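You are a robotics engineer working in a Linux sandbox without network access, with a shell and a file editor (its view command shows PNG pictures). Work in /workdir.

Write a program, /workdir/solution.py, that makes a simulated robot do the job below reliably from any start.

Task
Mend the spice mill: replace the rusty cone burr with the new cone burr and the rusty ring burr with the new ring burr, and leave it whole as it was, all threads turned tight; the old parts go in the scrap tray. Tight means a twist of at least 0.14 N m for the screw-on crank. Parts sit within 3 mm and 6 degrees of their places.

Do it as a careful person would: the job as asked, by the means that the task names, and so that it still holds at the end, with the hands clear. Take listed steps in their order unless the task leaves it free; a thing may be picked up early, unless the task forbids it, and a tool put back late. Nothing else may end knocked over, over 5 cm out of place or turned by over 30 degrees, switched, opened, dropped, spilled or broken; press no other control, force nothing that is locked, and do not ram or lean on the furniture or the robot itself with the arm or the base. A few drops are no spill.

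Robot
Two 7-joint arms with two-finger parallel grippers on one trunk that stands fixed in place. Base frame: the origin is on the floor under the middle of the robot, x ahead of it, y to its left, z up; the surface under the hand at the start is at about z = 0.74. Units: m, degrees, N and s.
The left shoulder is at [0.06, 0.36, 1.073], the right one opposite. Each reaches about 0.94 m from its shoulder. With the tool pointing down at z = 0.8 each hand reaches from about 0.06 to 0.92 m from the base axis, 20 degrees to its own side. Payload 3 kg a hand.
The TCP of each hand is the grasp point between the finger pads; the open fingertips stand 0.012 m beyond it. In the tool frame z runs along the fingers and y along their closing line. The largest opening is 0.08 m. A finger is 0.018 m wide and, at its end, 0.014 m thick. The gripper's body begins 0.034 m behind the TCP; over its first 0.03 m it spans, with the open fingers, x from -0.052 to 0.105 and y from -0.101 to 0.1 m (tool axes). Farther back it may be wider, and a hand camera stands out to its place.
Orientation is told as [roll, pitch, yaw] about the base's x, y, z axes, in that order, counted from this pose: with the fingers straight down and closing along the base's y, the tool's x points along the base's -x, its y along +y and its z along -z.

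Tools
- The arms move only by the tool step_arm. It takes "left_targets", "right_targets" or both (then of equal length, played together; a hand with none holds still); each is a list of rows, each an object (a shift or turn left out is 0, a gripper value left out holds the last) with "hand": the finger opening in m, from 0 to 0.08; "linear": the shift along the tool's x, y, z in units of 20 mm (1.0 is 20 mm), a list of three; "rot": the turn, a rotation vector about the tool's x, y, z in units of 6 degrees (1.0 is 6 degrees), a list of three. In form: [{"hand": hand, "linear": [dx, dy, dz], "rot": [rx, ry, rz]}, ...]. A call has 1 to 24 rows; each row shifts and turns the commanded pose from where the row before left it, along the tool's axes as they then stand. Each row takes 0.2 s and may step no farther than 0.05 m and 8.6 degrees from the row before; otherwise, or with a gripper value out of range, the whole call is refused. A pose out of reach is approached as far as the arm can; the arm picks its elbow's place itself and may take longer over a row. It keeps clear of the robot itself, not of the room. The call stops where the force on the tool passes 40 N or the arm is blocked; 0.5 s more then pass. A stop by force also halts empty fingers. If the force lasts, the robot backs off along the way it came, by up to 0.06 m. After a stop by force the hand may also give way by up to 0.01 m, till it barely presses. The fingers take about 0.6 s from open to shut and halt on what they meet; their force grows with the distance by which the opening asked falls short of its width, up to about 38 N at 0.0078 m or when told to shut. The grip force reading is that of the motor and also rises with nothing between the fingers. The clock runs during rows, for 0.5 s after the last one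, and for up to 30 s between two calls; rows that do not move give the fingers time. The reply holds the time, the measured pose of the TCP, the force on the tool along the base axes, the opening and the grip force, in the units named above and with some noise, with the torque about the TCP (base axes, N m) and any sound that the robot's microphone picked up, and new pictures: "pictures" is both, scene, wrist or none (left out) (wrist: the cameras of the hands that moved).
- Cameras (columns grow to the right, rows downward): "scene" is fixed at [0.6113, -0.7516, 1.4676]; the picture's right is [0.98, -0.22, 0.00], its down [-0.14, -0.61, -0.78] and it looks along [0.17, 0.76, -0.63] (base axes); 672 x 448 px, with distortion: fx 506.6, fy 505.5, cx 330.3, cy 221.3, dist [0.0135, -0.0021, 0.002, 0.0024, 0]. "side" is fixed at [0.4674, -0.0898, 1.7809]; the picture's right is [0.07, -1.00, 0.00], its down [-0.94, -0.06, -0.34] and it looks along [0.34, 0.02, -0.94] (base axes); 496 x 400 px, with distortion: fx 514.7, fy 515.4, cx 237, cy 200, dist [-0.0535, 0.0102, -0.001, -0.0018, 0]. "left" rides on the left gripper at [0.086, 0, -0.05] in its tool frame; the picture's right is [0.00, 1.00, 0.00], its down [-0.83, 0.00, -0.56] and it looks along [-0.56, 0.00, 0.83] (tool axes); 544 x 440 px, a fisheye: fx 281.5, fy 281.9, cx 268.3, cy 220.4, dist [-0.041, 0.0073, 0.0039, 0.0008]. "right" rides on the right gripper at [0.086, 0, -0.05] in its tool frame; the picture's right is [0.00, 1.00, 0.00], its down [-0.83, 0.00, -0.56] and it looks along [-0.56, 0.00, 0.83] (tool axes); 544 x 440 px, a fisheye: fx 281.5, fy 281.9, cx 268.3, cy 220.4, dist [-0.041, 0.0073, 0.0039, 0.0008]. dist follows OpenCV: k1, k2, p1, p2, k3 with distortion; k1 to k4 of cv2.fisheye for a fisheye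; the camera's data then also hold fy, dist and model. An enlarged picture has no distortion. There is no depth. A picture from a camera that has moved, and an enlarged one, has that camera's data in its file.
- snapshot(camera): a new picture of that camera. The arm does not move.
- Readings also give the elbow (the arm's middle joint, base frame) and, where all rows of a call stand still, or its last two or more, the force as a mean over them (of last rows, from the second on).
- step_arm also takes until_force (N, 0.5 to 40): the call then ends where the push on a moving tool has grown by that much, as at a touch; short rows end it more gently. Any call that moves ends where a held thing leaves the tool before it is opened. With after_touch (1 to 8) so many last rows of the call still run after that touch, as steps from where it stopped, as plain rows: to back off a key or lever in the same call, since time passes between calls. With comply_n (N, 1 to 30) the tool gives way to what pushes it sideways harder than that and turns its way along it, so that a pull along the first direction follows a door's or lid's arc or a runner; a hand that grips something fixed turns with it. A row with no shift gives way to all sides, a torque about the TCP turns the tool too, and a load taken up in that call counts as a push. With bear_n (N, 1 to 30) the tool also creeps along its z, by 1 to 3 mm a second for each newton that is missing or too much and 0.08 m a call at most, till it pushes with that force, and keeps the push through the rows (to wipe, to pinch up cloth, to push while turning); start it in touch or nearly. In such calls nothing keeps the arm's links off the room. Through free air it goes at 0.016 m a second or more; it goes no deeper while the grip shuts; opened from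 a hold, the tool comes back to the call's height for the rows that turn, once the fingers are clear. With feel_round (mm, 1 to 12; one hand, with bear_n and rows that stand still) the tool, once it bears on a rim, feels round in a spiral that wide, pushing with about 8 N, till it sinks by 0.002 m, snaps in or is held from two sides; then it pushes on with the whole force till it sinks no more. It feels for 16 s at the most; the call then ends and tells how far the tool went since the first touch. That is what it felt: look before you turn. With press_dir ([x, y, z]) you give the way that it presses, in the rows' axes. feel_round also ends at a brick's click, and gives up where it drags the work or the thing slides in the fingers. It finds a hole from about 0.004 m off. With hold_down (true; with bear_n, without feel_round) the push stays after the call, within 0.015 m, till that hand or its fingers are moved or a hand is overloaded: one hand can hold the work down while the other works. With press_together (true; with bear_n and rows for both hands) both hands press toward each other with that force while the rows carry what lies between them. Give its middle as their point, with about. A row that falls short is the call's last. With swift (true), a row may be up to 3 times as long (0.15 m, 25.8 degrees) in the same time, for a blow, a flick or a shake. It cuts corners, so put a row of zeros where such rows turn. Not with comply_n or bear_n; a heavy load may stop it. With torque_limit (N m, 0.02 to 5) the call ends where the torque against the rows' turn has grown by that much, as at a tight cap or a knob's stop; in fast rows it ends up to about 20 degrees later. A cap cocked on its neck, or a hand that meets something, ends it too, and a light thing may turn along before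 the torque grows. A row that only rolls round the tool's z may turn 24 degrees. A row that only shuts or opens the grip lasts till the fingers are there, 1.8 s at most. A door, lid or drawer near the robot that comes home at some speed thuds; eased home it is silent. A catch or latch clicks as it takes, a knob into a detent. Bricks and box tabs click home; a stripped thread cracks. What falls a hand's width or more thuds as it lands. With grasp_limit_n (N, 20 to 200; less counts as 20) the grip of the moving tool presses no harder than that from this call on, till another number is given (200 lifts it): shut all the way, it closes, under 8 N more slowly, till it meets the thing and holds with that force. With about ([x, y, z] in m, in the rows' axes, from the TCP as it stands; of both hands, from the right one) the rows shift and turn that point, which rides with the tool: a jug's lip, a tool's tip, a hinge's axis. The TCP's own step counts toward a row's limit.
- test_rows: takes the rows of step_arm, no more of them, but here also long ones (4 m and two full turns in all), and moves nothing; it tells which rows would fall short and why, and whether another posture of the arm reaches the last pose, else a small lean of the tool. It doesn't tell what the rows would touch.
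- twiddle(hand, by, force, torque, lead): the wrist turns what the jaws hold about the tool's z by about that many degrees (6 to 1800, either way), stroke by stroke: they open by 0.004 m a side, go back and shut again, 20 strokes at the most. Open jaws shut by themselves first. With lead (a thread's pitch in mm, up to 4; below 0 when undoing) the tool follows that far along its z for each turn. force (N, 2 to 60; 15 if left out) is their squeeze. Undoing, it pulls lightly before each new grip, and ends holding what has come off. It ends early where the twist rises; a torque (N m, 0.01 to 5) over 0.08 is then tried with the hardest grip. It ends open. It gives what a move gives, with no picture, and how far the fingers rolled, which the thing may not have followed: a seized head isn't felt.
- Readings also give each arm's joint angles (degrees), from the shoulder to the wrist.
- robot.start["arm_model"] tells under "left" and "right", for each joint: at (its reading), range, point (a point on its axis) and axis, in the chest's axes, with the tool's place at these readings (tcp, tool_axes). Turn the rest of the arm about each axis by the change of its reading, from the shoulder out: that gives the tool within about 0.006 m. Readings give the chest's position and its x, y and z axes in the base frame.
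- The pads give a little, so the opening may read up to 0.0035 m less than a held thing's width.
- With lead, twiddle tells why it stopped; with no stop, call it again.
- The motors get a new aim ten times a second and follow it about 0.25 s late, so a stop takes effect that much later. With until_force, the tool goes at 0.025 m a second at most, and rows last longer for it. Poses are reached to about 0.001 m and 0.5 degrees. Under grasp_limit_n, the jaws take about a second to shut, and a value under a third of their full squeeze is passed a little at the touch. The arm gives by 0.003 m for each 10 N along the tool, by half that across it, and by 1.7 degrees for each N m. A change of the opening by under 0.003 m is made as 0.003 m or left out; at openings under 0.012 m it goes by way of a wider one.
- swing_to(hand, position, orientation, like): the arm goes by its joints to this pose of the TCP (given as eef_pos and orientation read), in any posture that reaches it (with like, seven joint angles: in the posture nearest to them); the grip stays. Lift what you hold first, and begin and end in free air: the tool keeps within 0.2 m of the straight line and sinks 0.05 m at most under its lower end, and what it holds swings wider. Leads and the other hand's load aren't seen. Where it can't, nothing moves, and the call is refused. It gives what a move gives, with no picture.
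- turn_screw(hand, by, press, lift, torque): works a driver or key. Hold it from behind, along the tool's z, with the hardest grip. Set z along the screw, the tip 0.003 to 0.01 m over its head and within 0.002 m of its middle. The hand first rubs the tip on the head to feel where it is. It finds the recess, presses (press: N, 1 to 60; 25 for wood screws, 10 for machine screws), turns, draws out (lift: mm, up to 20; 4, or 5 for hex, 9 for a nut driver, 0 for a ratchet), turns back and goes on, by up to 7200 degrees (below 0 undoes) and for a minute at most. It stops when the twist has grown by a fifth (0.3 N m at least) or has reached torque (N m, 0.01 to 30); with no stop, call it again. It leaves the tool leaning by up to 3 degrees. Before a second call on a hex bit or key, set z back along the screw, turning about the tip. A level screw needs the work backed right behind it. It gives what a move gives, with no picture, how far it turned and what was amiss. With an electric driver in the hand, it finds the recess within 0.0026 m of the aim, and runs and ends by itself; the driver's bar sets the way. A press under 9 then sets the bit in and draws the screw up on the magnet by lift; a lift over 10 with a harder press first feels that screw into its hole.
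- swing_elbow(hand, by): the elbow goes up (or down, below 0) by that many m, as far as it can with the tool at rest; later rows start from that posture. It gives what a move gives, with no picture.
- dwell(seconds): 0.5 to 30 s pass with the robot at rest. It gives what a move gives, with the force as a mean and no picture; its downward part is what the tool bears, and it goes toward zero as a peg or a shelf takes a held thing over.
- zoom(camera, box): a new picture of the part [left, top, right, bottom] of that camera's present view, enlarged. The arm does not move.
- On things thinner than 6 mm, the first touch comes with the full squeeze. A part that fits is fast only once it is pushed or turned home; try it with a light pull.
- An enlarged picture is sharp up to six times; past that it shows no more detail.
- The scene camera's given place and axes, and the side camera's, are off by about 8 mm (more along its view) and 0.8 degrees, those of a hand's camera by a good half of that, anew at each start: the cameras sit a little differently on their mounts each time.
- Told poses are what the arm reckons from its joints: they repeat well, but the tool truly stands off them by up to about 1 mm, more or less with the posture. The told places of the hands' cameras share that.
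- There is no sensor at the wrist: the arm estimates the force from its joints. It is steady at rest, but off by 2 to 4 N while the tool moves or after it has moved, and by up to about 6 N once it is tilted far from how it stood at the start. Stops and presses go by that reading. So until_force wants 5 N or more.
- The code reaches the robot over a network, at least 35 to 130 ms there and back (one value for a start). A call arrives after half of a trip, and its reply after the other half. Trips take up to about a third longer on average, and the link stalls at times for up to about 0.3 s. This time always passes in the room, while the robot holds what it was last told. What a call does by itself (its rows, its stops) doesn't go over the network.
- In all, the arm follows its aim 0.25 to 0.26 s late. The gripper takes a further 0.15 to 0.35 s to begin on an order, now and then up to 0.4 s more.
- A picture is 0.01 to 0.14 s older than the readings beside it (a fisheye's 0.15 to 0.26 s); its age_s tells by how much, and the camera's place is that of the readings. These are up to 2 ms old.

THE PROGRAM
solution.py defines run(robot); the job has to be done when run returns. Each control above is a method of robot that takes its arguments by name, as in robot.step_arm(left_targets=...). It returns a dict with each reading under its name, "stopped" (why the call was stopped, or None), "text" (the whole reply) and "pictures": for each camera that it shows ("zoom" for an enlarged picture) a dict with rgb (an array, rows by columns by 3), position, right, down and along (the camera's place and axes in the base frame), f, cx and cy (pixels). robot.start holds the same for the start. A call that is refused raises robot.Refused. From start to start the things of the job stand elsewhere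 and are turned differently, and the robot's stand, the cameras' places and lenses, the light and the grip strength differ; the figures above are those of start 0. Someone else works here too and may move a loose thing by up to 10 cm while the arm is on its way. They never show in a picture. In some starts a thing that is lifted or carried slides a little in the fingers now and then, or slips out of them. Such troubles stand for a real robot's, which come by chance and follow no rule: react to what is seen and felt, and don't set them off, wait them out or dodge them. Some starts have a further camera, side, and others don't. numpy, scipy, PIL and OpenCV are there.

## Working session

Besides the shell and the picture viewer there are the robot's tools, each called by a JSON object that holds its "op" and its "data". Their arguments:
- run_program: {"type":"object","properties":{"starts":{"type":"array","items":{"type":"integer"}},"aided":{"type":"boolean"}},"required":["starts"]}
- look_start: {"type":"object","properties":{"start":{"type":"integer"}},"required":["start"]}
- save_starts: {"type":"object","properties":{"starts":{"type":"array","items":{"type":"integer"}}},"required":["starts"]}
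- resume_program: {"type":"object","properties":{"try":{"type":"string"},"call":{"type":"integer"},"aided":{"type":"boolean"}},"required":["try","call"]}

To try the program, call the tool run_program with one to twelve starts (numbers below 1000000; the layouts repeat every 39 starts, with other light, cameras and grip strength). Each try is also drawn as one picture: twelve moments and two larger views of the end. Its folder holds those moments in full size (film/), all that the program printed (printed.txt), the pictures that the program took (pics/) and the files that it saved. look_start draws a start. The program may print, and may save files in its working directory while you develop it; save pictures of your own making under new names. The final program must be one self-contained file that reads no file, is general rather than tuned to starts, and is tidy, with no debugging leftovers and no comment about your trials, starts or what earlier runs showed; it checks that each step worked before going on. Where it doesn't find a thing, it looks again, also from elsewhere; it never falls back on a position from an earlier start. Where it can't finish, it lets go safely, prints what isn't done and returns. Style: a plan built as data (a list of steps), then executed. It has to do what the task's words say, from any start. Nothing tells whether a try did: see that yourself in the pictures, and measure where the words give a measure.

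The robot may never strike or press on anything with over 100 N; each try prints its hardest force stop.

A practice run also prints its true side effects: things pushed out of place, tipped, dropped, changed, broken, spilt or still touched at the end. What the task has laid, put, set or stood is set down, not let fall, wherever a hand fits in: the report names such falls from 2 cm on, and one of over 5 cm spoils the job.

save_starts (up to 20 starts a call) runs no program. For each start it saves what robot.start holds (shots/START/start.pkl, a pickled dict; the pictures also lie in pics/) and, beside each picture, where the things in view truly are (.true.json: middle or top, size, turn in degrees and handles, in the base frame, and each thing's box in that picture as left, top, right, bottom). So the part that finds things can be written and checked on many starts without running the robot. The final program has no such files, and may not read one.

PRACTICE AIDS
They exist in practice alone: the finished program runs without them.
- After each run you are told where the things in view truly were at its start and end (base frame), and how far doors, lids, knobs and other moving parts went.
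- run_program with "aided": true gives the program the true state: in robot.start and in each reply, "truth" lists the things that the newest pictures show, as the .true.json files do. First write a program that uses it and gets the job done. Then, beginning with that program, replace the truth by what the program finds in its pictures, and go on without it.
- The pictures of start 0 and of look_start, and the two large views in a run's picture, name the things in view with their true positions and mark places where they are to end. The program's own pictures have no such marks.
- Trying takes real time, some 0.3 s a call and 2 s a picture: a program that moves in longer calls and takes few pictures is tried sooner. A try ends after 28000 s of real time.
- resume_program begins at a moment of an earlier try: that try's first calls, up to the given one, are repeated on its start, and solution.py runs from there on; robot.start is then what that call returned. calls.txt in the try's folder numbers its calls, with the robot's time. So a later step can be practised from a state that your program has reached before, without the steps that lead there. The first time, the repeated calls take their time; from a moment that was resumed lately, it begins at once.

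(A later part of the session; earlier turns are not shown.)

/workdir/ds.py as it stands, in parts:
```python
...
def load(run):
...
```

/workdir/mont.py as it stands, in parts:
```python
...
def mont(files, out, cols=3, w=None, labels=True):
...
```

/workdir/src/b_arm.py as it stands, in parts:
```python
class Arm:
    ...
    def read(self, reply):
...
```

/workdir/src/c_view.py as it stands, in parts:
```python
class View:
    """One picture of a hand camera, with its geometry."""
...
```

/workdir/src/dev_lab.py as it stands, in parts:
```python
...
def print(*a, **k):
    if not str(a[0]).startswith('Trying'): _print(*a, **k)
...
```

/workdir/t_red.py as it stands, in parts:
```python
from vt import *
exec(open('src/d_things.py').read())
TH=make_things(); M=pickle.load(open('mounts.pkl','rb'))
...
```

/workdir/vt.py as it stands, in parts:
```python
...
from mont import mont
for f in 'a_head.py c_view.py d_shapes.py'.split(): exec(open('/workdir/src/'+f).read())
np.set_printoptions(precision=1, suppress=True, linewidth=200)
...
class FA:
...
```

```bash
cd /workdir; grep -v "^\[[0-9]* #[0-9]*\] \(red\|rim\|stroke\|inhand\|touch\|settled\|calibrate\)" runs/028_start19/log.txt | cut -c1-210 | sed -n 20,400p | awk 'NR%1==0' | grep -v " sight " | tail -120
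```

```text
[1064 #508] transfer hopper right [ 0.553 -0.316  0.768  0.514 35.   ] 0 0.1 table
[1087 #522] put hopper table [ 0.485 -0.035  0.795  0.    35.   ]
[1105 #531] find hopper table [0.454 0.    0.74 ] 0.46 [  0.491  -0.017   0.764 -18.693 -67.      0.   ] truth [0.464, -0.008, 0.778] 67 75.0
[1105 #532] transfer hopper right [  0.443  -0.001   0.786 161.307  45.   ] -1 1 table
[1127 #542] TROUBLE the hand met something on its way to the hopper
[1132 #547] find hopper table [0.462 0.    0.74 ] 0.47 [  0.496  -0.015   0.764 -18.935 -67.      0.   ] truth [0.469, -0.003, 0.778] 67 77.0
[1164 #557] find hopper table [0.462 0.012 0.74 ] 0.56 [  0.497  -0.011   0.764 -16.179 -67.      0.   ] truth [0.469, -0.003, 0.778] 67 77.0
[1164 #559] find hopper tray [0.708 0.164 0.744] 0.39 [   0.735    0.175    0.768 -180.35   -67.       0.   ] truth [0.469, -0.003, 0.778] 67 77.0
[1188 #565] find hopper table [ 0.478 -0.008  0.74 ] 0.71 [  0.493  -0.017   0.764 -18.574 -67.      0.   ] truth [0.469, -0.003, 0.778] 67 77.0
[1188 #565] transfer hopper right [  0.445  -0.      0.786 161.426  45.   ] -1 1 table
[1212 #578] put hopper table [  0.555  -0.315   0.795  40.    -22.   ]
[1230 #588] find hopper table [ 0.59  -0.296  0.74 ] 0.76 [   0.583   -0.297    0.74  -206.603    0.       0.   ] err [-0.312  0.215  0.   ] tilt 0
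[1230 #588] find hopper table [ 0.59  -0.296  0.74 ] 0.58 [   0.62    -0.264    0.764 -319.448  -67.       0.   ] err [36.767 32.601 24.4  ] tilt 0
[1230 #588] transfer hopper right [  0.583  -0.297   0.795 -26.603   0.   ] 0 1 table
[1253 #601] put hopper table [ 0.485 -0.035  0.795  0.     0.   ]
[1274 #616] LAB ok hopper
[1274 #616] ===== new cone
[1274 #616] transfer new cone right [ 0.695 -0.455  0.777 40.3   45.   ] 0 1 table
[1294 #629] HEARD heard: thud
[1295 #630] DROP new cone [ 0.694 -0.455  1.    40.3   44.8  ]
[1295 #630] TROUBLE dropped
[1299 #635] find new cone table [ 0.69 -0.46  0.74] 0.67 [ 0.696 -0.455  0.74  -9.7    0.     0.   ] err [-1.35 -0.17  0.  ] tilt 0
[1299 #635] transfer new cone right [ 0.696 -0.455  0.777 40.3   45.   ] 0 1 table
[1325 #651] put new cone table [  0.59   -0.28    0.777 120.     45.   ]
[1346 #665] LAB ok new cone
[1346 #665] ===== new ring
[1346 #665] transfer new ring right [  0.485   0.174   0.762 199.9    45.   ] 0 1 table
[1363 #677] HEARD heard: thud
[1365 #678] DROP new ring [  0.485   0.175   0.905 199.4    45.3  ]
[1365 #678] TROUBLE dropped
[1369 #683] find new ring table [0.542 0.192 0.74 ] 0.39 [  0.543   0.197   0.74  359.9     0.      0.   ] truth [0.542, 0.196, 0.752] 180 -92.0
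[1369 #683] find new ring table [0.542 0.192 0.74 ] 0.74 [   0.543    0.197    0.764  359.9   -180.       0.   ] truth [0.542, 0.196, 0.752] 180 -92.0
[1369 #683] find new ring table [0.542 0.192 0.74 ] 0.37 [  0.523   0.208   0.763 515.381 -90.      0.   ] truth [0.542, 0.196, 0.752] 180 -92.0
[1369 #683] transfer new ring right [  0.543   0.197   0.764 104.9   -22.   ] 1 1 table
[1401 #699] put new ring table [  0.73   -0.385   0.762 140.     50.   ]
[1422 #709] find new ring table [ 0.906 -0.444  0.74 ] 0.73 [  0.948  -0.412   0.763 265.463 -90.      0.   ] truth [0.747, -0.372, 0.763] 90 50.0
[1422 #709] TROUBLE no arm can take the new ring
[1433 #714] find new ring table [ 0.906 -0.444  0.74 ] 0.71 [  0.949  -0.411   0.763  86.03  -90.      0.   ] truth [0.747, -0.372, 0.763] 90 50.0
[1433 #714] TROUBLE no arm can take the new ring
[1444 #719] find new ring table [ 0.906 -0.444  0.74 ] 0.73 [  0.948  -0.412   0.763 265.323 -90.      0.   ] truth [0.747, -0.372, 0.763] 90 50.0
[1444 #719] TROUBLE no arm can take the new ring
[1456 #724] find new ring table [ 0.906 -0.444  0.74 ] 0.73 [  0.948  -0.412   0.763 265.488 -90.      0.   ] truth [0.747, -0.372, 0.763] 90 50.0
[1456 #724] TROUBLE no arm can take the new ring
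[1467 #729] find new ring table [ 0.906 -0.444  0.74 ] 0.68 [  0.947  -0.411   0.763  86.054 -90.      0.   ] truth [0.747, -0.372, 0.763] 90 50.0
[1467 #729] TROUBLE no arm can take the new ring
[1478 #734] find new ring table [ 0.906 -0.444  0.74 ] 0.72 [  0.948  -0.412   0.763 265.347 -90.      0.   ] truth [0.747, -0.372, 0.763] 90 50.0
[1478 #734] TROUBLE no arm can take the new ring
[1489 #739] find new ring table [ 0.906 -0.444  0.74 ] 0.72 [  0.947  -0.412   0.763 265.347 -90.      0.   ] truth [0.747, -0.372, 0.763] 90 50.0
[1489 #739] TROUBLE no arm can take the new ring
[1499 #744] find new ring table [ 0.906 -0.44   0.74 ] 0.72 [  0.948  -0.412   0.763 265.347 -90.      0.   ] truth [0.747, -0.372, 0.763] 90 50.0
[1499 #744] TROUBLE no arm can take the new ring
[1510 #749] find new ring table [ 0.906 -0.444  0.74 ] 0.72 [  0.948  -0.412   0.763 265.347 -90.      0.   ] truth [0.747, -0.372, 0.763] 90 50.0
[1510 #749] TROUBLE no arm can take the new ring
[1521 #754] find new ring table [ 0.906 -0.444  0.74 ] 0.74 [  0.948  -0.412   0.763 265.371 -90.      0.   ] truth [0.747, -0.372, 0.763] 90 50.0
[1521 #754] TROUBLE no arm can take the new ring
[1532 #759] find new ring table [ 0.906 -0.44   0.74 ] 0.73 [  0.948  -0.412   0.763 265.371 -90.      0.   ] truth [0.747, -0.372, 0.763] 90 50.0
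[1532 #759] TROUBLE no arm can take the new ring
[1543 #764] find new ring table [ 0.906 -0.444  0.74 ] 0.72 [  0.947  -0.412   0.763 265.371 -90.      0.   ] truth [0.747, -0.372, 0.763] 90 50.0
[1543 #764] TROUBLE no arm can take the new ring
[1554 #769] find new ring table [ 0.906 -0.44   0.74 ] 0.72 [  0.948  -0.412   0.763 265.371 -90.      0.   ] truth [0.747, -0.372, 0.763] 90 50.0
[1554 #769] TROUBLE no arm can take the new ring
[1565 #774] find new ring table [ 0.906 -0.444  0.74 ] 0.71 [  0.948  -0.412   0.763 265.394 -90.      0.   ] truth [0.747, -0.372, 0.763] 90 50.0
[1565 #774] TROUBLE no arm can take the new ring
[1576 #777] LAB failed new ring the new ring did not get to the table
[1576 #777] ===== crank
[1576 #777] transfer crank right [ 0.486 -0.56   0.758 30.412  0.   ] 0 1 table
[1600 #792] put crank table [ 0.73  -0.42   0.758  0.     0.   ]
[1606 #795] HEARD heard: thud
[1607 #796] DROP crank [ 0.73  -0.42   0.905  0.2   -0.2  ]
[1607 #796] TROUBLE dropped
[1611 #801] find crank table [ 0.742 -0.404  0.74 ] 0.7 [  0.74   -0.41    0.74  -80.821   0.      0.   ] err [-1.005 -0.274  0.   ] tilt 0
[1611 #801] transfer crank right [ 0.74  -0.41   0.758 -5.821  0.   ] 0 1 table
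[1628 #809] STOP step_arm stopped in row 2 (right hand): the force on the tool passed its limit at 40 N (the reading
[1628 #809] TROUBLE the right arm was stopped: stopped in row 2 (right hand): the force on the tool passed its limit at 40 N (the readings are from after the stop); the commanded pose is now the measured one
[1633 #814] find crank table [ 0.746 -0.396  0.74 ] 0.74 [  0.741  -0.41    0.74  -80.8     0.      0.   ] err [-0.581 -0.194  0.   ] tilt 0
[1633 #814] find crank table [ 0.746 -0.396  0.74 ] 0.37 [   0.73    -0.412    0.754 -171.177  -90.      90.   ] err [-10.801  -2.029  14.   ] tilt 0
[1633 #814] transfer crank right [ 0.741 -0.41   0.758 -5.8    0.   ] 0 1 table
[1650 #822] STOP step_arm stopped in row 2 (right hand): the force on the tool passed its limit at 47 N (the reading
[1650 #822] TROUBLE the right arm was stopped: stopped in row 2 (right hand): the force on the tool passed its limit at 47 N (the readings are from after the stop); the commanded pose is now the measured one
[1654 #827] find crank table [ 0.746 -0.408  0.74 ] 0.74 [  0.74   -0.41    0.74  -80.781   0.      0.   ] err [-0.84  -0.304  0.   ] tilt 0
[1654 #827] find crank table [ 0.746 -0.408  0.74 ] 0.36 [   0.73    -0.412    0.754 -170.955  -90.      90.   ] err [-10.961  -2.289  14.   ] tilt 0
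[1654 #827] transfer crank right [ 0.74  -0.41   0.758 -5.781  0.   ] 0 1 table
[1681 #841] put crank table [ 0.485 -0.525  0.758  0.     0.   ]
[1700 #854] LAB ok crank
[1700 #854] ===== hopper
[1700 #854] transfer hopper right [ 0.485 -0.035  0.795 -0.047  0.   ] 0 1 table
[1720 #868] HEARD heard: thud
[1721 #869] DROP hopper [ 0.485 -0.034  0.931  0.1    0.2  ]
[1721 #869] TROUBLE dropped
[1725 #874] find hopper table [ 0.482 -0.036  0.74 ] 0.85 [   0.484   -0.035    0.74  -180.599    0.       0.   ] err [-0.035 -0.588  0.   ] tilt 0
[1725 #874] transfer hopper right [ 0.484 -0.035  0.795 -0.599  0.   ] 0 1 table
[1747 #887] put hopper table [ 0.73  -0.42   0.795  0.     0.   ]
[1769 #902] LAB ok hopper
[1769 #902] ===== new cone
[1769 #902] transfer new cone right [  0.589  -0.28    0.777 -30.1    45.   ] 0 1 table
[1788 #915] HEARD heard: thud
[1789 #916] DROP new cone [  0.589  -0.279   0.951 -30.3    44.7  ]
[1789 #916] TROUBLE dropped
[1793 #921] find new cone table [ 0.586 -0.276  0.74 ] 0.75 [ 0.591 -0.279  0.74  69.9    0.     0.   ] err [-1.192  0.83   0.   ] tilt 0
[1793 #921] transfer new cone right [  0.591  -0.279   0.777 -40.1    45.   ] 0 1 table
[1815 #933] put new cone table [ 0.52  -0.07   0.777 60.    45.   ]
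[1837 #948] LAB ok new cone
[1837 #948] ===== crank
[1837 #948] transfer crank right [ 0.486 -0.526  0.758 29.726  0.   ] 0 1 table
[1859 #963] DROP crank [ 0.485 -0.525  0.903 29.9    0.1  ]
[1859 #963] TROUBLE dropped
[1864 #968] find crank table [ 0.498 -0.556  0.74 ] 0.7 [  0.487  -0.528   0.74  -69.149   0.      0.   ] err [-0.229 -0.251  0.   ] tilt 0
[1864 #968] find crank table [ 0.498 -0.556  0.74 ] 0.38 [   0.497   -0.592    0.754 -158.696  -90.     -90.   ] err [  9.977 -64.474  14.   ] tilt 0
[1864 #968] transfer crank right [ 0.487 -0.528  0.758 35.851  0.   ] 0 1 table
[1890 #982] put crank table [ 0.52  -0.28   0.758  0.     0.   ]
[1911 #997] LAB ok crank
[1911 #997] ===== hopper
[1911 #997] transfer hopper right [ 0.73  -0.42   0.795  0.282  0.   ] 0 1 table
[1926 #1007] HEARD heard: thud
[1928 #1008] DROP hopper [ 0.73  -0.42   0.977  0.4   -0.5  ]
[1928 #1008] TROUBLE dropped
[1931 #1013] find hopper table [ 0.738 -0.408  0.74 ] 0.83 [   0.729   -0.421    0.74  -179.963    0.       0.   ] err [-0.851 -0.219  0.   ] tilt 0
[1931 #1013] transfer hopper right [ 0.729 -0.421  0.795  0.037  0.   ] 0 1 table
[1956 #1029] put hopper table [ 0.555 -0.56   0.795  0.     0.   ]
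[1977 #1044] LAB ok hopper
```

```bash
cd /workdir; ls runs/028_start19 | head; ls runs/028_start19/pics | wc -l; ls -la runs/028_*/shots.pkl; du -sh runs; nproc; free -g; cat build.sh; cat mont.py
```

```text
calls.txt
film
film.png
log.txt
pics
printed.txt
shots.pkl
solution.py
540
-rw-r--r-- 1 agent agent 8338275 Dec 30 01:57 runs/028_start19/shots.pkl
1.8G	runs
2
               total        used        free      shared  buff/cache   available
Mem:               3           0           3           0           0           3
Swap:              0           0           0
#!/bin/bash
cd /workdir/src; cat "$@" > ../solution.py; python3 -m py_compile ../solution.py && wc -l ../solution.py
import sys, cv2, numpy as np
def mont(files, out, cols=3, w=None, labels=True):
    ims=[cv2.imread(f) if isinstance(f,str) else f for f in files]
    W=w or max(i.shape[1] for i in ims)
    ims=[cv2.resize(i,(W,int(i.shape[0]*W/i.shape[1])),interpolation=cv2.INTER_AREA if W<i.shape[1] else cv2.INTER_CUBIC) for i in ims]
    H=max(i.shape[0] for i in ims)
    rows=(len(ims)+cols-1)//cols
    M=np.zeros((rows*H,cols*W,3),np.uint8)
    for k,i in enumerate(ims):
        if labels and isinstance(files[k],str):
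            cv2.putText(i,'/'.join(files[k].split('/')[-3:]).replace('/pics','').replace('.png',''),(3,14),0,0.45,(0,255,255),1)
        M[k//cols*H:k//cols*H+i.shape[0],k%cols*W:(k%cols+1)*W]=i
    cv2.imwrite(out,M)
if __name__=='__main__':
    mont(sys.argv[4:],sys.argv[1],int(sys.argv[2]),int(sys.argv[3]) or None)
```

```bash
cd /workdir; sed -n 800,826p runs/028_start19/calls.txt | cut -c1-260; grep -n "#80[2-9]\]\|#81[0-9]\]\|#82[0-2]\]" runs/028_start19/log.txt | cut -c1-200; ls runs/028_start19/pics | sed -n 395,425p | tr '\n' ' '
```

```text
800 1497.0 s step_arm
801 1498.2 s step_arm
802 1499.3 s step_arm
803 1499.4 s snapshot
804 1499.6 s zoom
805 1508.0 s step_arm
806 1509.1 s step_arm
807 1510.2 s step_arm
808 1510.3 s snapshot
809 1510.5 s zoom
810 1518.8 s step_arm
811 1520.0 s step_arm
812 1521.1 s step_arm
813 1521.2 s snapshot
814 1521.3 s zoom
815 1529.8 s step_arm
816 1531.0 s step_arm
817 1532.1 s step_arm
818 1532.2 s snapshot
819 1532.3 s zoom
820 1540.6 s step_arm
821 1541.8 s step_arm
822 1542.9 s step_arm
823 1543.0 s snapshot
824 1543.2 s zoom
825 1551.6 s step_arm
826 1552.7 s step_arm
306:[1622 #804] sight crank 0.66 [0.14  0.093 0.    0.315 0.    0.   ] err [-0.865 -0.18   0.   ] tilt 0
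307:[1627 #808] sight crank 0.68 [0.681 0.156 0.    0.639 0.    0.   ] err [-0.184 -0.025  0.   ] tilt 0
308:[1628 #809] STOP step_arm stopped in row 2 (right hand): the force on the tool passed its limit at 40 N (the reading
309:[1628 #809] TROUBLE the right arm was stopped: stopped in row 2 (right hand): the force on the tool passed its limit at 40 N (the readings are from after the stop); the commanded pose is now the m
310:[1633 #814] find crank table [ 0.746 -0.396  0.74 ] 0.74 [  0.741  -0.41    0.74  -80.8     0.      0.   ] err [-0.581 -0.194  0.   ] tilt 0
311:[1633 #814] find crank table [ 0.746 -0.396  0.74 ] 0.37 [   0.73    -0.412    0.754 -171.177  -90.      90.   ] err [-10.801  -2.029  14.   ] tilt 0
312:[1633 #814] transfer crank right [ 0.741 -0.41   0.758 -5.8    0.   ] 0 1 table
313:[1643 #817] sight crank 0.68 [-0.665  0.24   0.     0.195  0.     0.   ] err [-1.246  0.046  0.   ] tilt 0
314:[1646 #819] sight crank 0.68 [1.116 0.212 0.    0.203 0.    0.   ] err [-0.13   0.257  0.   ] tilt 0
315:[1650 #822] STOP step_arm stopped in row 2 (right hand): the force on the tool passed its limit at 47 N (the reading
316:[1650 #822] TROUBLE the right arm was stopped: stopped in row 2 (right hand): the force on the tool passed its limit at 47 N (the readings are from after the stop); the commanded pose is now the m
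673_zoom.json 673_zoom.png 677_zoom.json 677_zoom.png 681_zoom.json 681_zoom.png 697_right.json 697_right.png 698_zoom.json 698_zoom.png 702_zoom.json 702_zoom.png 706_zoom.json 706_zoom.png 716_zoom.json 716_zoom.png 720_zoom.json 720_zoom.png 728_zoom.json 728_zoom.png 733_zoom.json 733_zoom.png 736_zoom.json 736_zoom.png 748_right.json 748_right.png 749_zoom.json 749_zoom.png 753_zoom.json 753_zoom.png 758_zoom.json 
```

```bash
cd /workdir; cat > t_shots.py <<'EOF'
from vt import *
for f in 'd_things.py'.split(): exec(open('/workdir/src/'+f).read())
def shots(pat='runs/*/shots.pkl'):
    for fn in sorted(glob.glob(pat)):
        with open(fn,'rb') as f:
            while True:
                try: s=pickle.load(f)
                except Exception: break
                s['run']=fn.split('/')[1]; yield s
def view(s):
    p=dict(s['pic']); p['rgb']=cv2.imdecode(s['png'],1); return View(FA(s['mount']),p)
def near(s):
    t=s['truth']; return t is not None and np.abs(np.array(t['centre'][:2])-s['place'][:2]).max()<s['reach']+0.02
if __name__=='__main__':
    import collections
    c=collections.Counter((s['name'],near(s),s['truth'] and int(round(s['truth']['tilt']/20)*20)) for s in shots())
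    for k in sorted(c,key=str): print(k,c[k])
    ims=[]
    for s in shots():
        if near(s) and s['truth']['tilt']>30:
            im=cv2.imdecode(s['png'],1)[:,:,::-1].copy(); cv2.putText(im,f"{s['name']} {s['truth']['tilt']} #{s['calls']}",(3,25),0,0.9,(0,255,255),2); ims.append(im)
    print(len(ims)); mont(ims[:40],'m1.png',8,200)
EOF
python3 t_shots.py; grep -h "TROUBLE" runs/0[12][0-4]_*/log.txt 2>/dev/null | sed 's/^\[[^]]*\] //' | cut -c1-70 | sort | uniq -c | sort -rn | head -20
```

```text
      2 TROUBLE the rusty cone does not come off
      2 TROUBLE the right arm was stopped: stopped in row 3 (right hand): the 
      2 TROUBLE the new cone is not where it was
      1 TROUBLE the rusty cone is not where it was
      1 TROUBLE the right arm was stopped: stopped in row 7 (right hand): the 
      1 TROUBLE the right arm was stopped: stopped in row 6 (right hand): the 
      1 TROUBLE the right arm was stopped: stopped in row 4 (right hand): the 
      1 TROUBLE the new ring is not where it was
      1 TROUBLE the left arm was stopped: stopped in row 6 (left hand): the he
      1 TROUBLE the left arm was stopped: stopped in row 4 (left hand): the he
      1 TROUBLE the hopper is not where it was
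      1 TROUBLE the hopper is not in the right hand (0.0)
      1 TROUBLE the hopper is not in the right hand
      1 TROUBLE the hopper does not come offTraceback (most recent call last):
  File "/workdir/t_shots.py", line 16, in <module>
    c=collections.Counter((s['name'],near(s),s['truth'] and int(round(s['truth']['tilt']/20)*20)) for s in shots())
    self.update(iterable, **kwds)
    ~~~~~~~~~~~^^^^^^^^^^^^^^^^^^
    _count_elements(self, iterable)
    ~~~~~~~~~~~~~~~^^^^^^^^^^^^^^^^
  File "/workdir/t_shots.py", line 16, in <genexpr>
    c=collections.Counter((s['name'],near(s),s['truth'] and int(round(s['truth']['tilt']/20)*20)) for s in shots())
                                                                                                           ~~~~~^^
  File "/workdir/t_shots.py", line 9, in shots
    s['run']=fn.split('/')[1]; yield s
    ~^^^^^^^
TypeError: list indices must be integers or slices, not str
```

```bash
cd /workdir; ls -la runs/*/shots.pkl; sed -i "s#pat='runs/\*/shots.pkl'#pat='runs/*/shots.pkl'#; s#s\['run'\]=fn.split('/')\[1\]; yield s#for q in (s if isinstance(s,list) else [s]): q['run']=fn.split('/')[1]; yield q#" t_shots.py; python3 t_shots.py
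```

```text
-rw-r--r-- 1 agent agent  105039 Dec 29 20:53 runs/013_start0/shots.pkl
-rw-r--r-- 1 agent agent   39756 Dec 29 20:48 runs/013_start1/shots.pkl
-rw-r--r-- 1 agent agent   32054 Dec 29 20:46 runs/013_start13/shots.pkl
-rw-r--r-- 1 agent agent  126831 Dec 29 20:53 runs/013_start14/shots.pkl
-rw-r--r-- 1 agent agent    9158 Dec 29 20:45 runs/013_start17/shots.pkl
-rw-r--r-- 1 agent agent   99796 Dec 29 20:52 runs/013_start2/shots.pkl
-rw-r--r-- 1 agent agent   68310 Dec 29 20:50 runs/013_start3/shots.pkl
-rw-r--r-- 1 agent agent   52617 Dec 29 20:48 runs/013_start4/shots.pkl
-rw-r--r-- 1 agent agent   41564 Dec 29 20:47 runs/013_start5/shots.pkl
-rw-r--r-- 1 agent agent   74210 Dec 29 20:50 runs/013_start6/shots.pkl
-rw-r--r-- 1 agent agent   33122 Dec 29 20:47 runs/013_start7/shots.pkl
-rw-r--r-- 1 agent agent   43386 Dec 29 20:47 runs/013_start8/shots.pkl
-rw-r--r-- 1 agent agent  118968 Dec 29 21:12 runs/014_start1/shots.pkl
-rw-r--r-- 1 agent agent  122205 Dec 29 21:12 runs/014_start10/shots.pkl
-rw-r--r-- 1 agent agent   61264 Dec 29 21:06 runs/014_start11/shots.pkl
-rw-r--r-- 1 agent agent  119254 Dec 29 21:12 runs/014_start13/shots.pkl
-rw-r--r-- 1 agent agent  122630 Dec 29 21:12 runs/014_start14/shots.pkl
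-rw-r--r-- 1 agent agent  131964 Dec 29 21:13 runs/014_start16/shots.pkl
-rw-r--r-- 1 agent agent  129281 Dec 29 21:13 runs/014_start17/shots.pkl
-rw-r--r-- 1 agent agent  133546 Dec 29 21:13 runs/014_start3/shots.pkl
-rw-r--r-- 1 agent agent  125044 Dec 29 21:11 runs/014_start5/shots.pkl
-rw-r--r-- 1 agent agent  122783 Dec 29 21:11 runs/014_start7/shots.pkl
-rw-r--r-- 1 agent agent  124072 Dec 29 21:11 runs/014_start8/shots.pkl
-rw-r--r-- 1 agent agent  131173 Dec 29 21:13 runs/014_start9/shots.pkl
-rw-r--r-- 1 agent agent 8338275 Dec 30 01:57 runs/028_start19/shots.pklTraceback (most recent call last):
  File "/workdir/t_shots.py", line 16, in <module>
    c=collections.Counter((s['name'],near(s),s['truth'] and int(round(s['truth']['tilt']/20)*20)) for s in shots())
    self.update(iterable, **kwds)
    ~~~~~~~~~~~^^^^^^^^^^^^^^^^^^
    _count_elements(self, iterable)
    ~~~~~~~~~~~~~~~^^^^^^^^^^^^^^^^
  File "/workdir/t_shots.py", line 16, in <genexpr>
    c=collections.Counter((s['name'],near(s),s['truth'] and int(round(s['truth']['tilt']/20)*20)) for s in shots())
                                     ~~~~^^^
  File "/workdir/t_shots.py", line 13, in near
    t=s['truth']; return t is not None and np.abs(np.array(t['centre'][:2])-s['place'][:2]).max()<s['reach']+0.02
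                                                           ~^^^^^^^^^^
KeyError: 'centre'
```

```bash
cd /workdir; rm runs/01[34]_*/shots.pkl; python3 t_shots.py
```

```text
('crank', np.True_, 0) 5
('hopper', np.False_, 60) 7
('hopper', np.True_, 0) 3
('hopper', np.True_, 60) 14
('new cone', np.False_, 0) 13
('new cone', np.True_, 0) 3
('new ring', np.False_, 0) 5
('new ring', np.False_, 180) 5
('new ring', np.False_, 80) 25
('new ring', np.True_, 0) 1
('new ring', np.True_, 180) 6
('new ring', np.True_, 80) 12
32
```

View /workdir/m1.png

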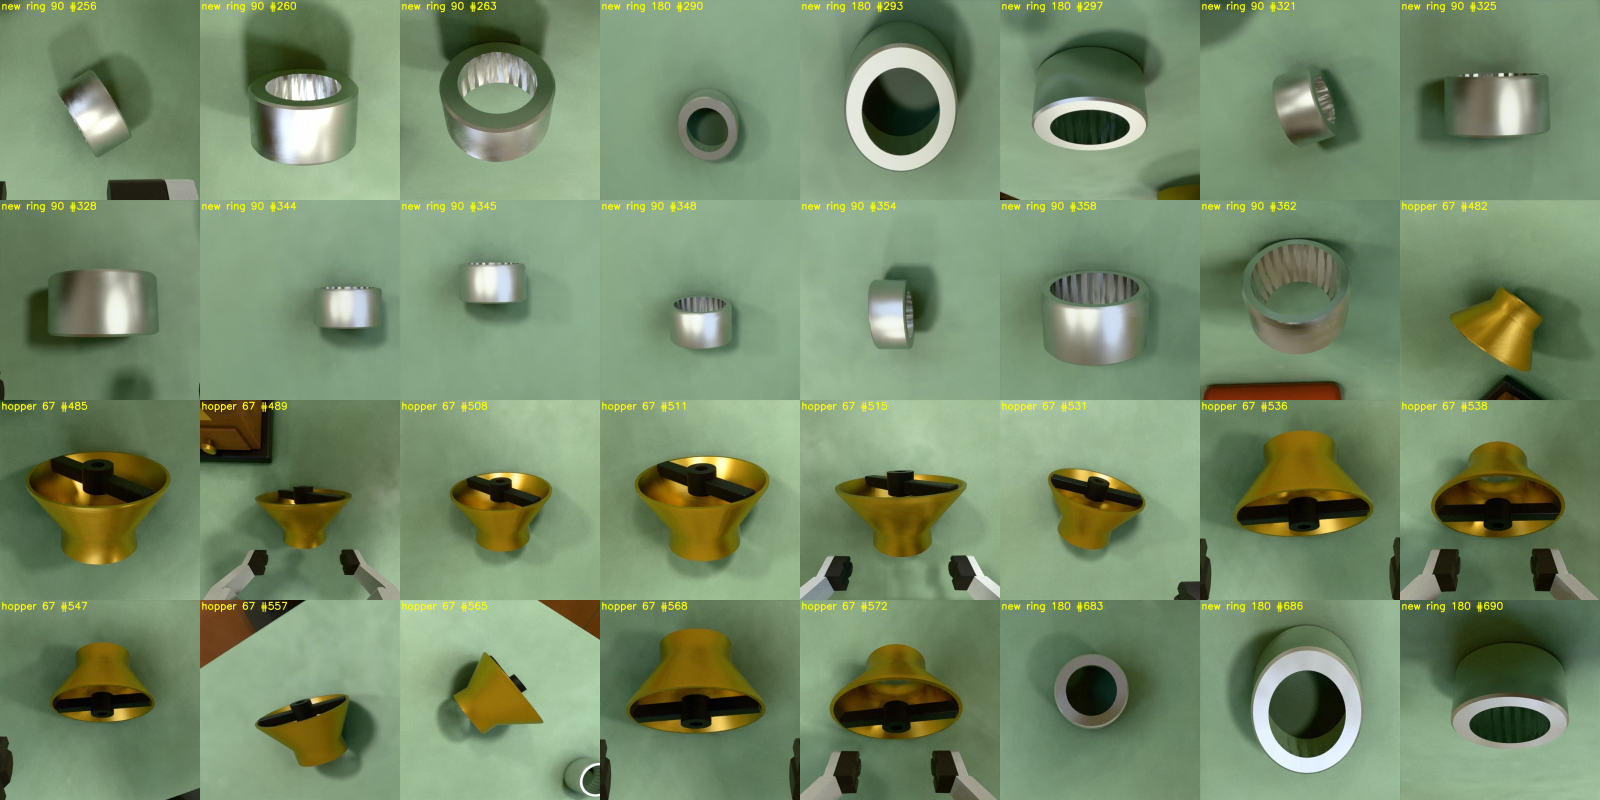

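```bash
cd /workdir; tail -12 runs/028_start16/log.txt | cut -c1-200; cat runs/028_start16/printed.txt | tail -3 | cut -c1-400; tail -3 runs/028_start16/calls.txt; python3 - <<'EOF'
import pickle, numpy as np
s=pickle.load(open('/workdir/shots/0/start.pkl','rb'))
for h in ('left','right'): print(h, s['arm_model'][h]['range'])
EOF
grep -l "left the\|leaves the\|is not in the" runs/0*/log.txt | head -30
```

```text
[166 #106] stroke 1.99 [  0.513  -0.012   0.919 218.1     0.1  ] None
[178 #112] stroke 1.33 [  0.513  -0.012   0.919 218.7     0.1  ] None
[189 #118] stroke 0.66 [  0.513  -0.012   0.921 219.1     0.   ] None
[191 #120] pull True 0.0
[204 #127] stroke -0.01 [  0.513  -0.012   0.922 219.3    -0.2  ] None
[205 #128] pull False 5.6
[210 #132] put crank table [ 0.695 -0.455  0.758  0.     0.   ]
[220 #135] inhand crank 0.51 [-1.236 -0.423  0.979] 0.17 w 0.03 err [-0.093 -1.018  1.279] tilt 0
[224 #138] inhand crank 0.55 [-1.363 -0.456  1.134] 0.21 w 0.03 err [-0.72  -1.245  1.134] tilt 0
[229 #141] touch True 0.84
[232 #144] sight crank 0.64 [  1.368   0.473   0.    119.896   0.      0.   ] err [ 0.907 -0.421  0.   ] tilt 0
[232 #144] settled 1.45 0
Stopped: it found no way there; nothing moved. Not done: [('move', 'crank', 'table'), ('move', 'hopper', 'table'), ('lab', 'new cone'), ('lab', 'new ring'), ('lab', 'crank'), ('lab', 'hopper'), ('lab', 'new cone'), ('lab', 'new ring'), ('lab', 'crank'), ('lab', 'hopper'), ('lab', 'new cone'), ('lab', 'new ring'), ('lab', 'crank'), ('lab', 'hopper'), ('withdraw',)]
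164 238.9 s step_arm
165 241.1 s swing_to
166 242.3 s step_arm
left [[-164.0, 164.0], [-99.0, 99.0], [-164.0, 164.0], [6.0, 174.0], [-164.0, 164.0], [-33.0, 179.0], [-209.0, 119.0]]
right [[-164.0, 164.0], [-99.0, 99.0], [-164.0, 164.0], [6.0, 174.0], [-164.0, 164.0], [-33.0, 179.0], [-209.0, 119.0]]
runs/014_start11/log.txt
runs/014_start16/log.txt
runs/014_start17/log.txt
runs/014_start9/log.txt
runs/020_start2/log.txt
runs/021_start2/log.txt
runs/021_start6/log.txt
runs/021_start7/log.txt
runs/021_start9/log.txt
runs/027_start13/log.txt
runs/027_start17/log.txt
```

```bash
cd /workdir; grep -h -A3 "STOP" runs/01[5-9]_*/log.txt runs/02[01]_*/log.txt | cut -c1-220 | head -70
```

```text
[783 #459] STOP step_arm stopped in row 3 (right hand): the force on the tool passed its limit at 43 N (the reading
--
[474 #290] STOP step_arm stopped in row 7 (right hand): the held thing left the tool; the commanded pose is now the
[474 #290] TROUBLE the right arm was stopped: stopped in row 7 (right hand): the held thing left the tool; the commanded pose is now the measured one
[477 #295] find hopper table [0.374 0.128 0.74 ] [0.14] [   0.353    0.12     0.74  -103.179    0.       0.   ] truth [0.361, 0.119, 0.778] 67 -166.0
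[477 #296] find hopper table [0.582 0.12  0.74 ] [0.15] [   0.603    0.139    0.74  -149.353    0.       0.   ] truth [0.361, 0.119, 0.778] 67 -166.0
--
[505 #311] STOP step_arm stopped in row 3 (right hand): the force on the tool passed its limit at 40 N (the reading
[505 #311] feel -0.45 [ 3.068 -0.223]
[508 #314] sight hopper 0.72 [ 2.76  -0.056  0.    -2.401  0.     0.   ] err [-0.37   1.515  0.   ] tilt 0
[508 #314] settled True 2.76 -2.99
--
[602 #351] STOP step_arm stopped in row 3 (right hand): it sank and bears again, or is held from two sides; the com
[602 #351] feel 2.41 [-0.533 -0.855]
[605 #352] stroke 0.58 [  0.793  -0.11    0.922 -66.4    -0.2  ] None
[616 #357] stroke 1.09 [ 0.791 -0.11   0.92  19.3    0.   ] stopped in row 10 (right hand): the torque grew by the amoun
--
[533 #317] STOP step_arm stopped in row 3 (right hand): it sank and bears again, or is held from two sides; the com
[533 #317] feel 0.3 [-0.966 -1.408]
[536 #320] red new ring 0.05 0.8
[536 #320] sight new ring 0.8 [-0.627 -1.323  0.     0.     0.     0.   ] err [0.823 0.003 0.   ] tilt 0
--
[578 #348] STOP step_arm stopped in row 3 (right hand): it sank and bears again, or is held from two sides; the com
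[578 #348] feel 1.08 [-0.03  -1.503]
[580 #349] stroke 0.42 [  0.59    0.016   0.922 -47.9     0.3  ] None
[593 #356] stroke 0.68 [  0.59    0.016   0.92  126.9    -0.3  ] stopped in row 5 (right hand): the torque grew by the amount
--
[534 #318] STOP step_arm stopped in row 4 (left hand): the held thing left the tool; the commanded pose is now the 
[534 #318] HEARD heard: thud
[534 #318] TROUBLE the left arm was stopped: stopped in row 4 (left hand): the held thing left the tool; the commanded pose is now the measured one
[538 #323] find hopper table [0.554 0.304 0.74 ] [0.87] [ 0.554  0.303  0.74  -3.697  0.     0.   ] err [-1.177  0.515  0.   ] tilt 0
--
[271 #172] STOP step_arm stopped in row 3 (right hand): the held thing left the tool; the commanded pose is now the
[271 #172] TROUBLE the right arm was stopped: stopped in row 3 (right hand): the held thing left the tool; the commanded pose is now the measured one
[276 #177] find hopper table [0.482 0.032 0.74 ] [0.83] [   0.486    0.035    0.74  -170.036    0.       0.   ] err [ 0.868 -0.315  0.   ] tilt 0
[276 #177] transfer hopper right [  0.486   0.035   0.795 189.964   0.   ] table
--
[530 #324] STOP step_arm stopped in row 4 (right hand): the held thing left the tool; the commanded pose is now the
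[530 #324] TROUBLE the right arm was stopped: stopped in row 4 (right hand): the held thing left the tool; the commanded pose is now the measured one
[534 #329] find crank table [ 0.738 -0.54   0.74 ] [0.3, 0.68] [  0.732  -0.515   0.754  27.131 -90.    -90.   ] truth [0.729, -0.552, 0.753] 90 116.0
[534 #329] transfer crank right [  0.716  -0.523   0.754  27.131 -22.   ] table
--
[539 #344] STOP step_arm stopped in row 1 (right hand): the force on the tool passed its limit at 40 N (the reading
[540 #346] sight hopper 0.64 [-0.785 -0.903  0.     6.809  0.     0.   ] err [ 0.019 -0.812  0.   ] tilt 0
[540 #346] settled False 1.2 6.96
[542 #347] transfer hopper right [ 0.622 -0.06   0.889 83.909  0.   ] mill
```

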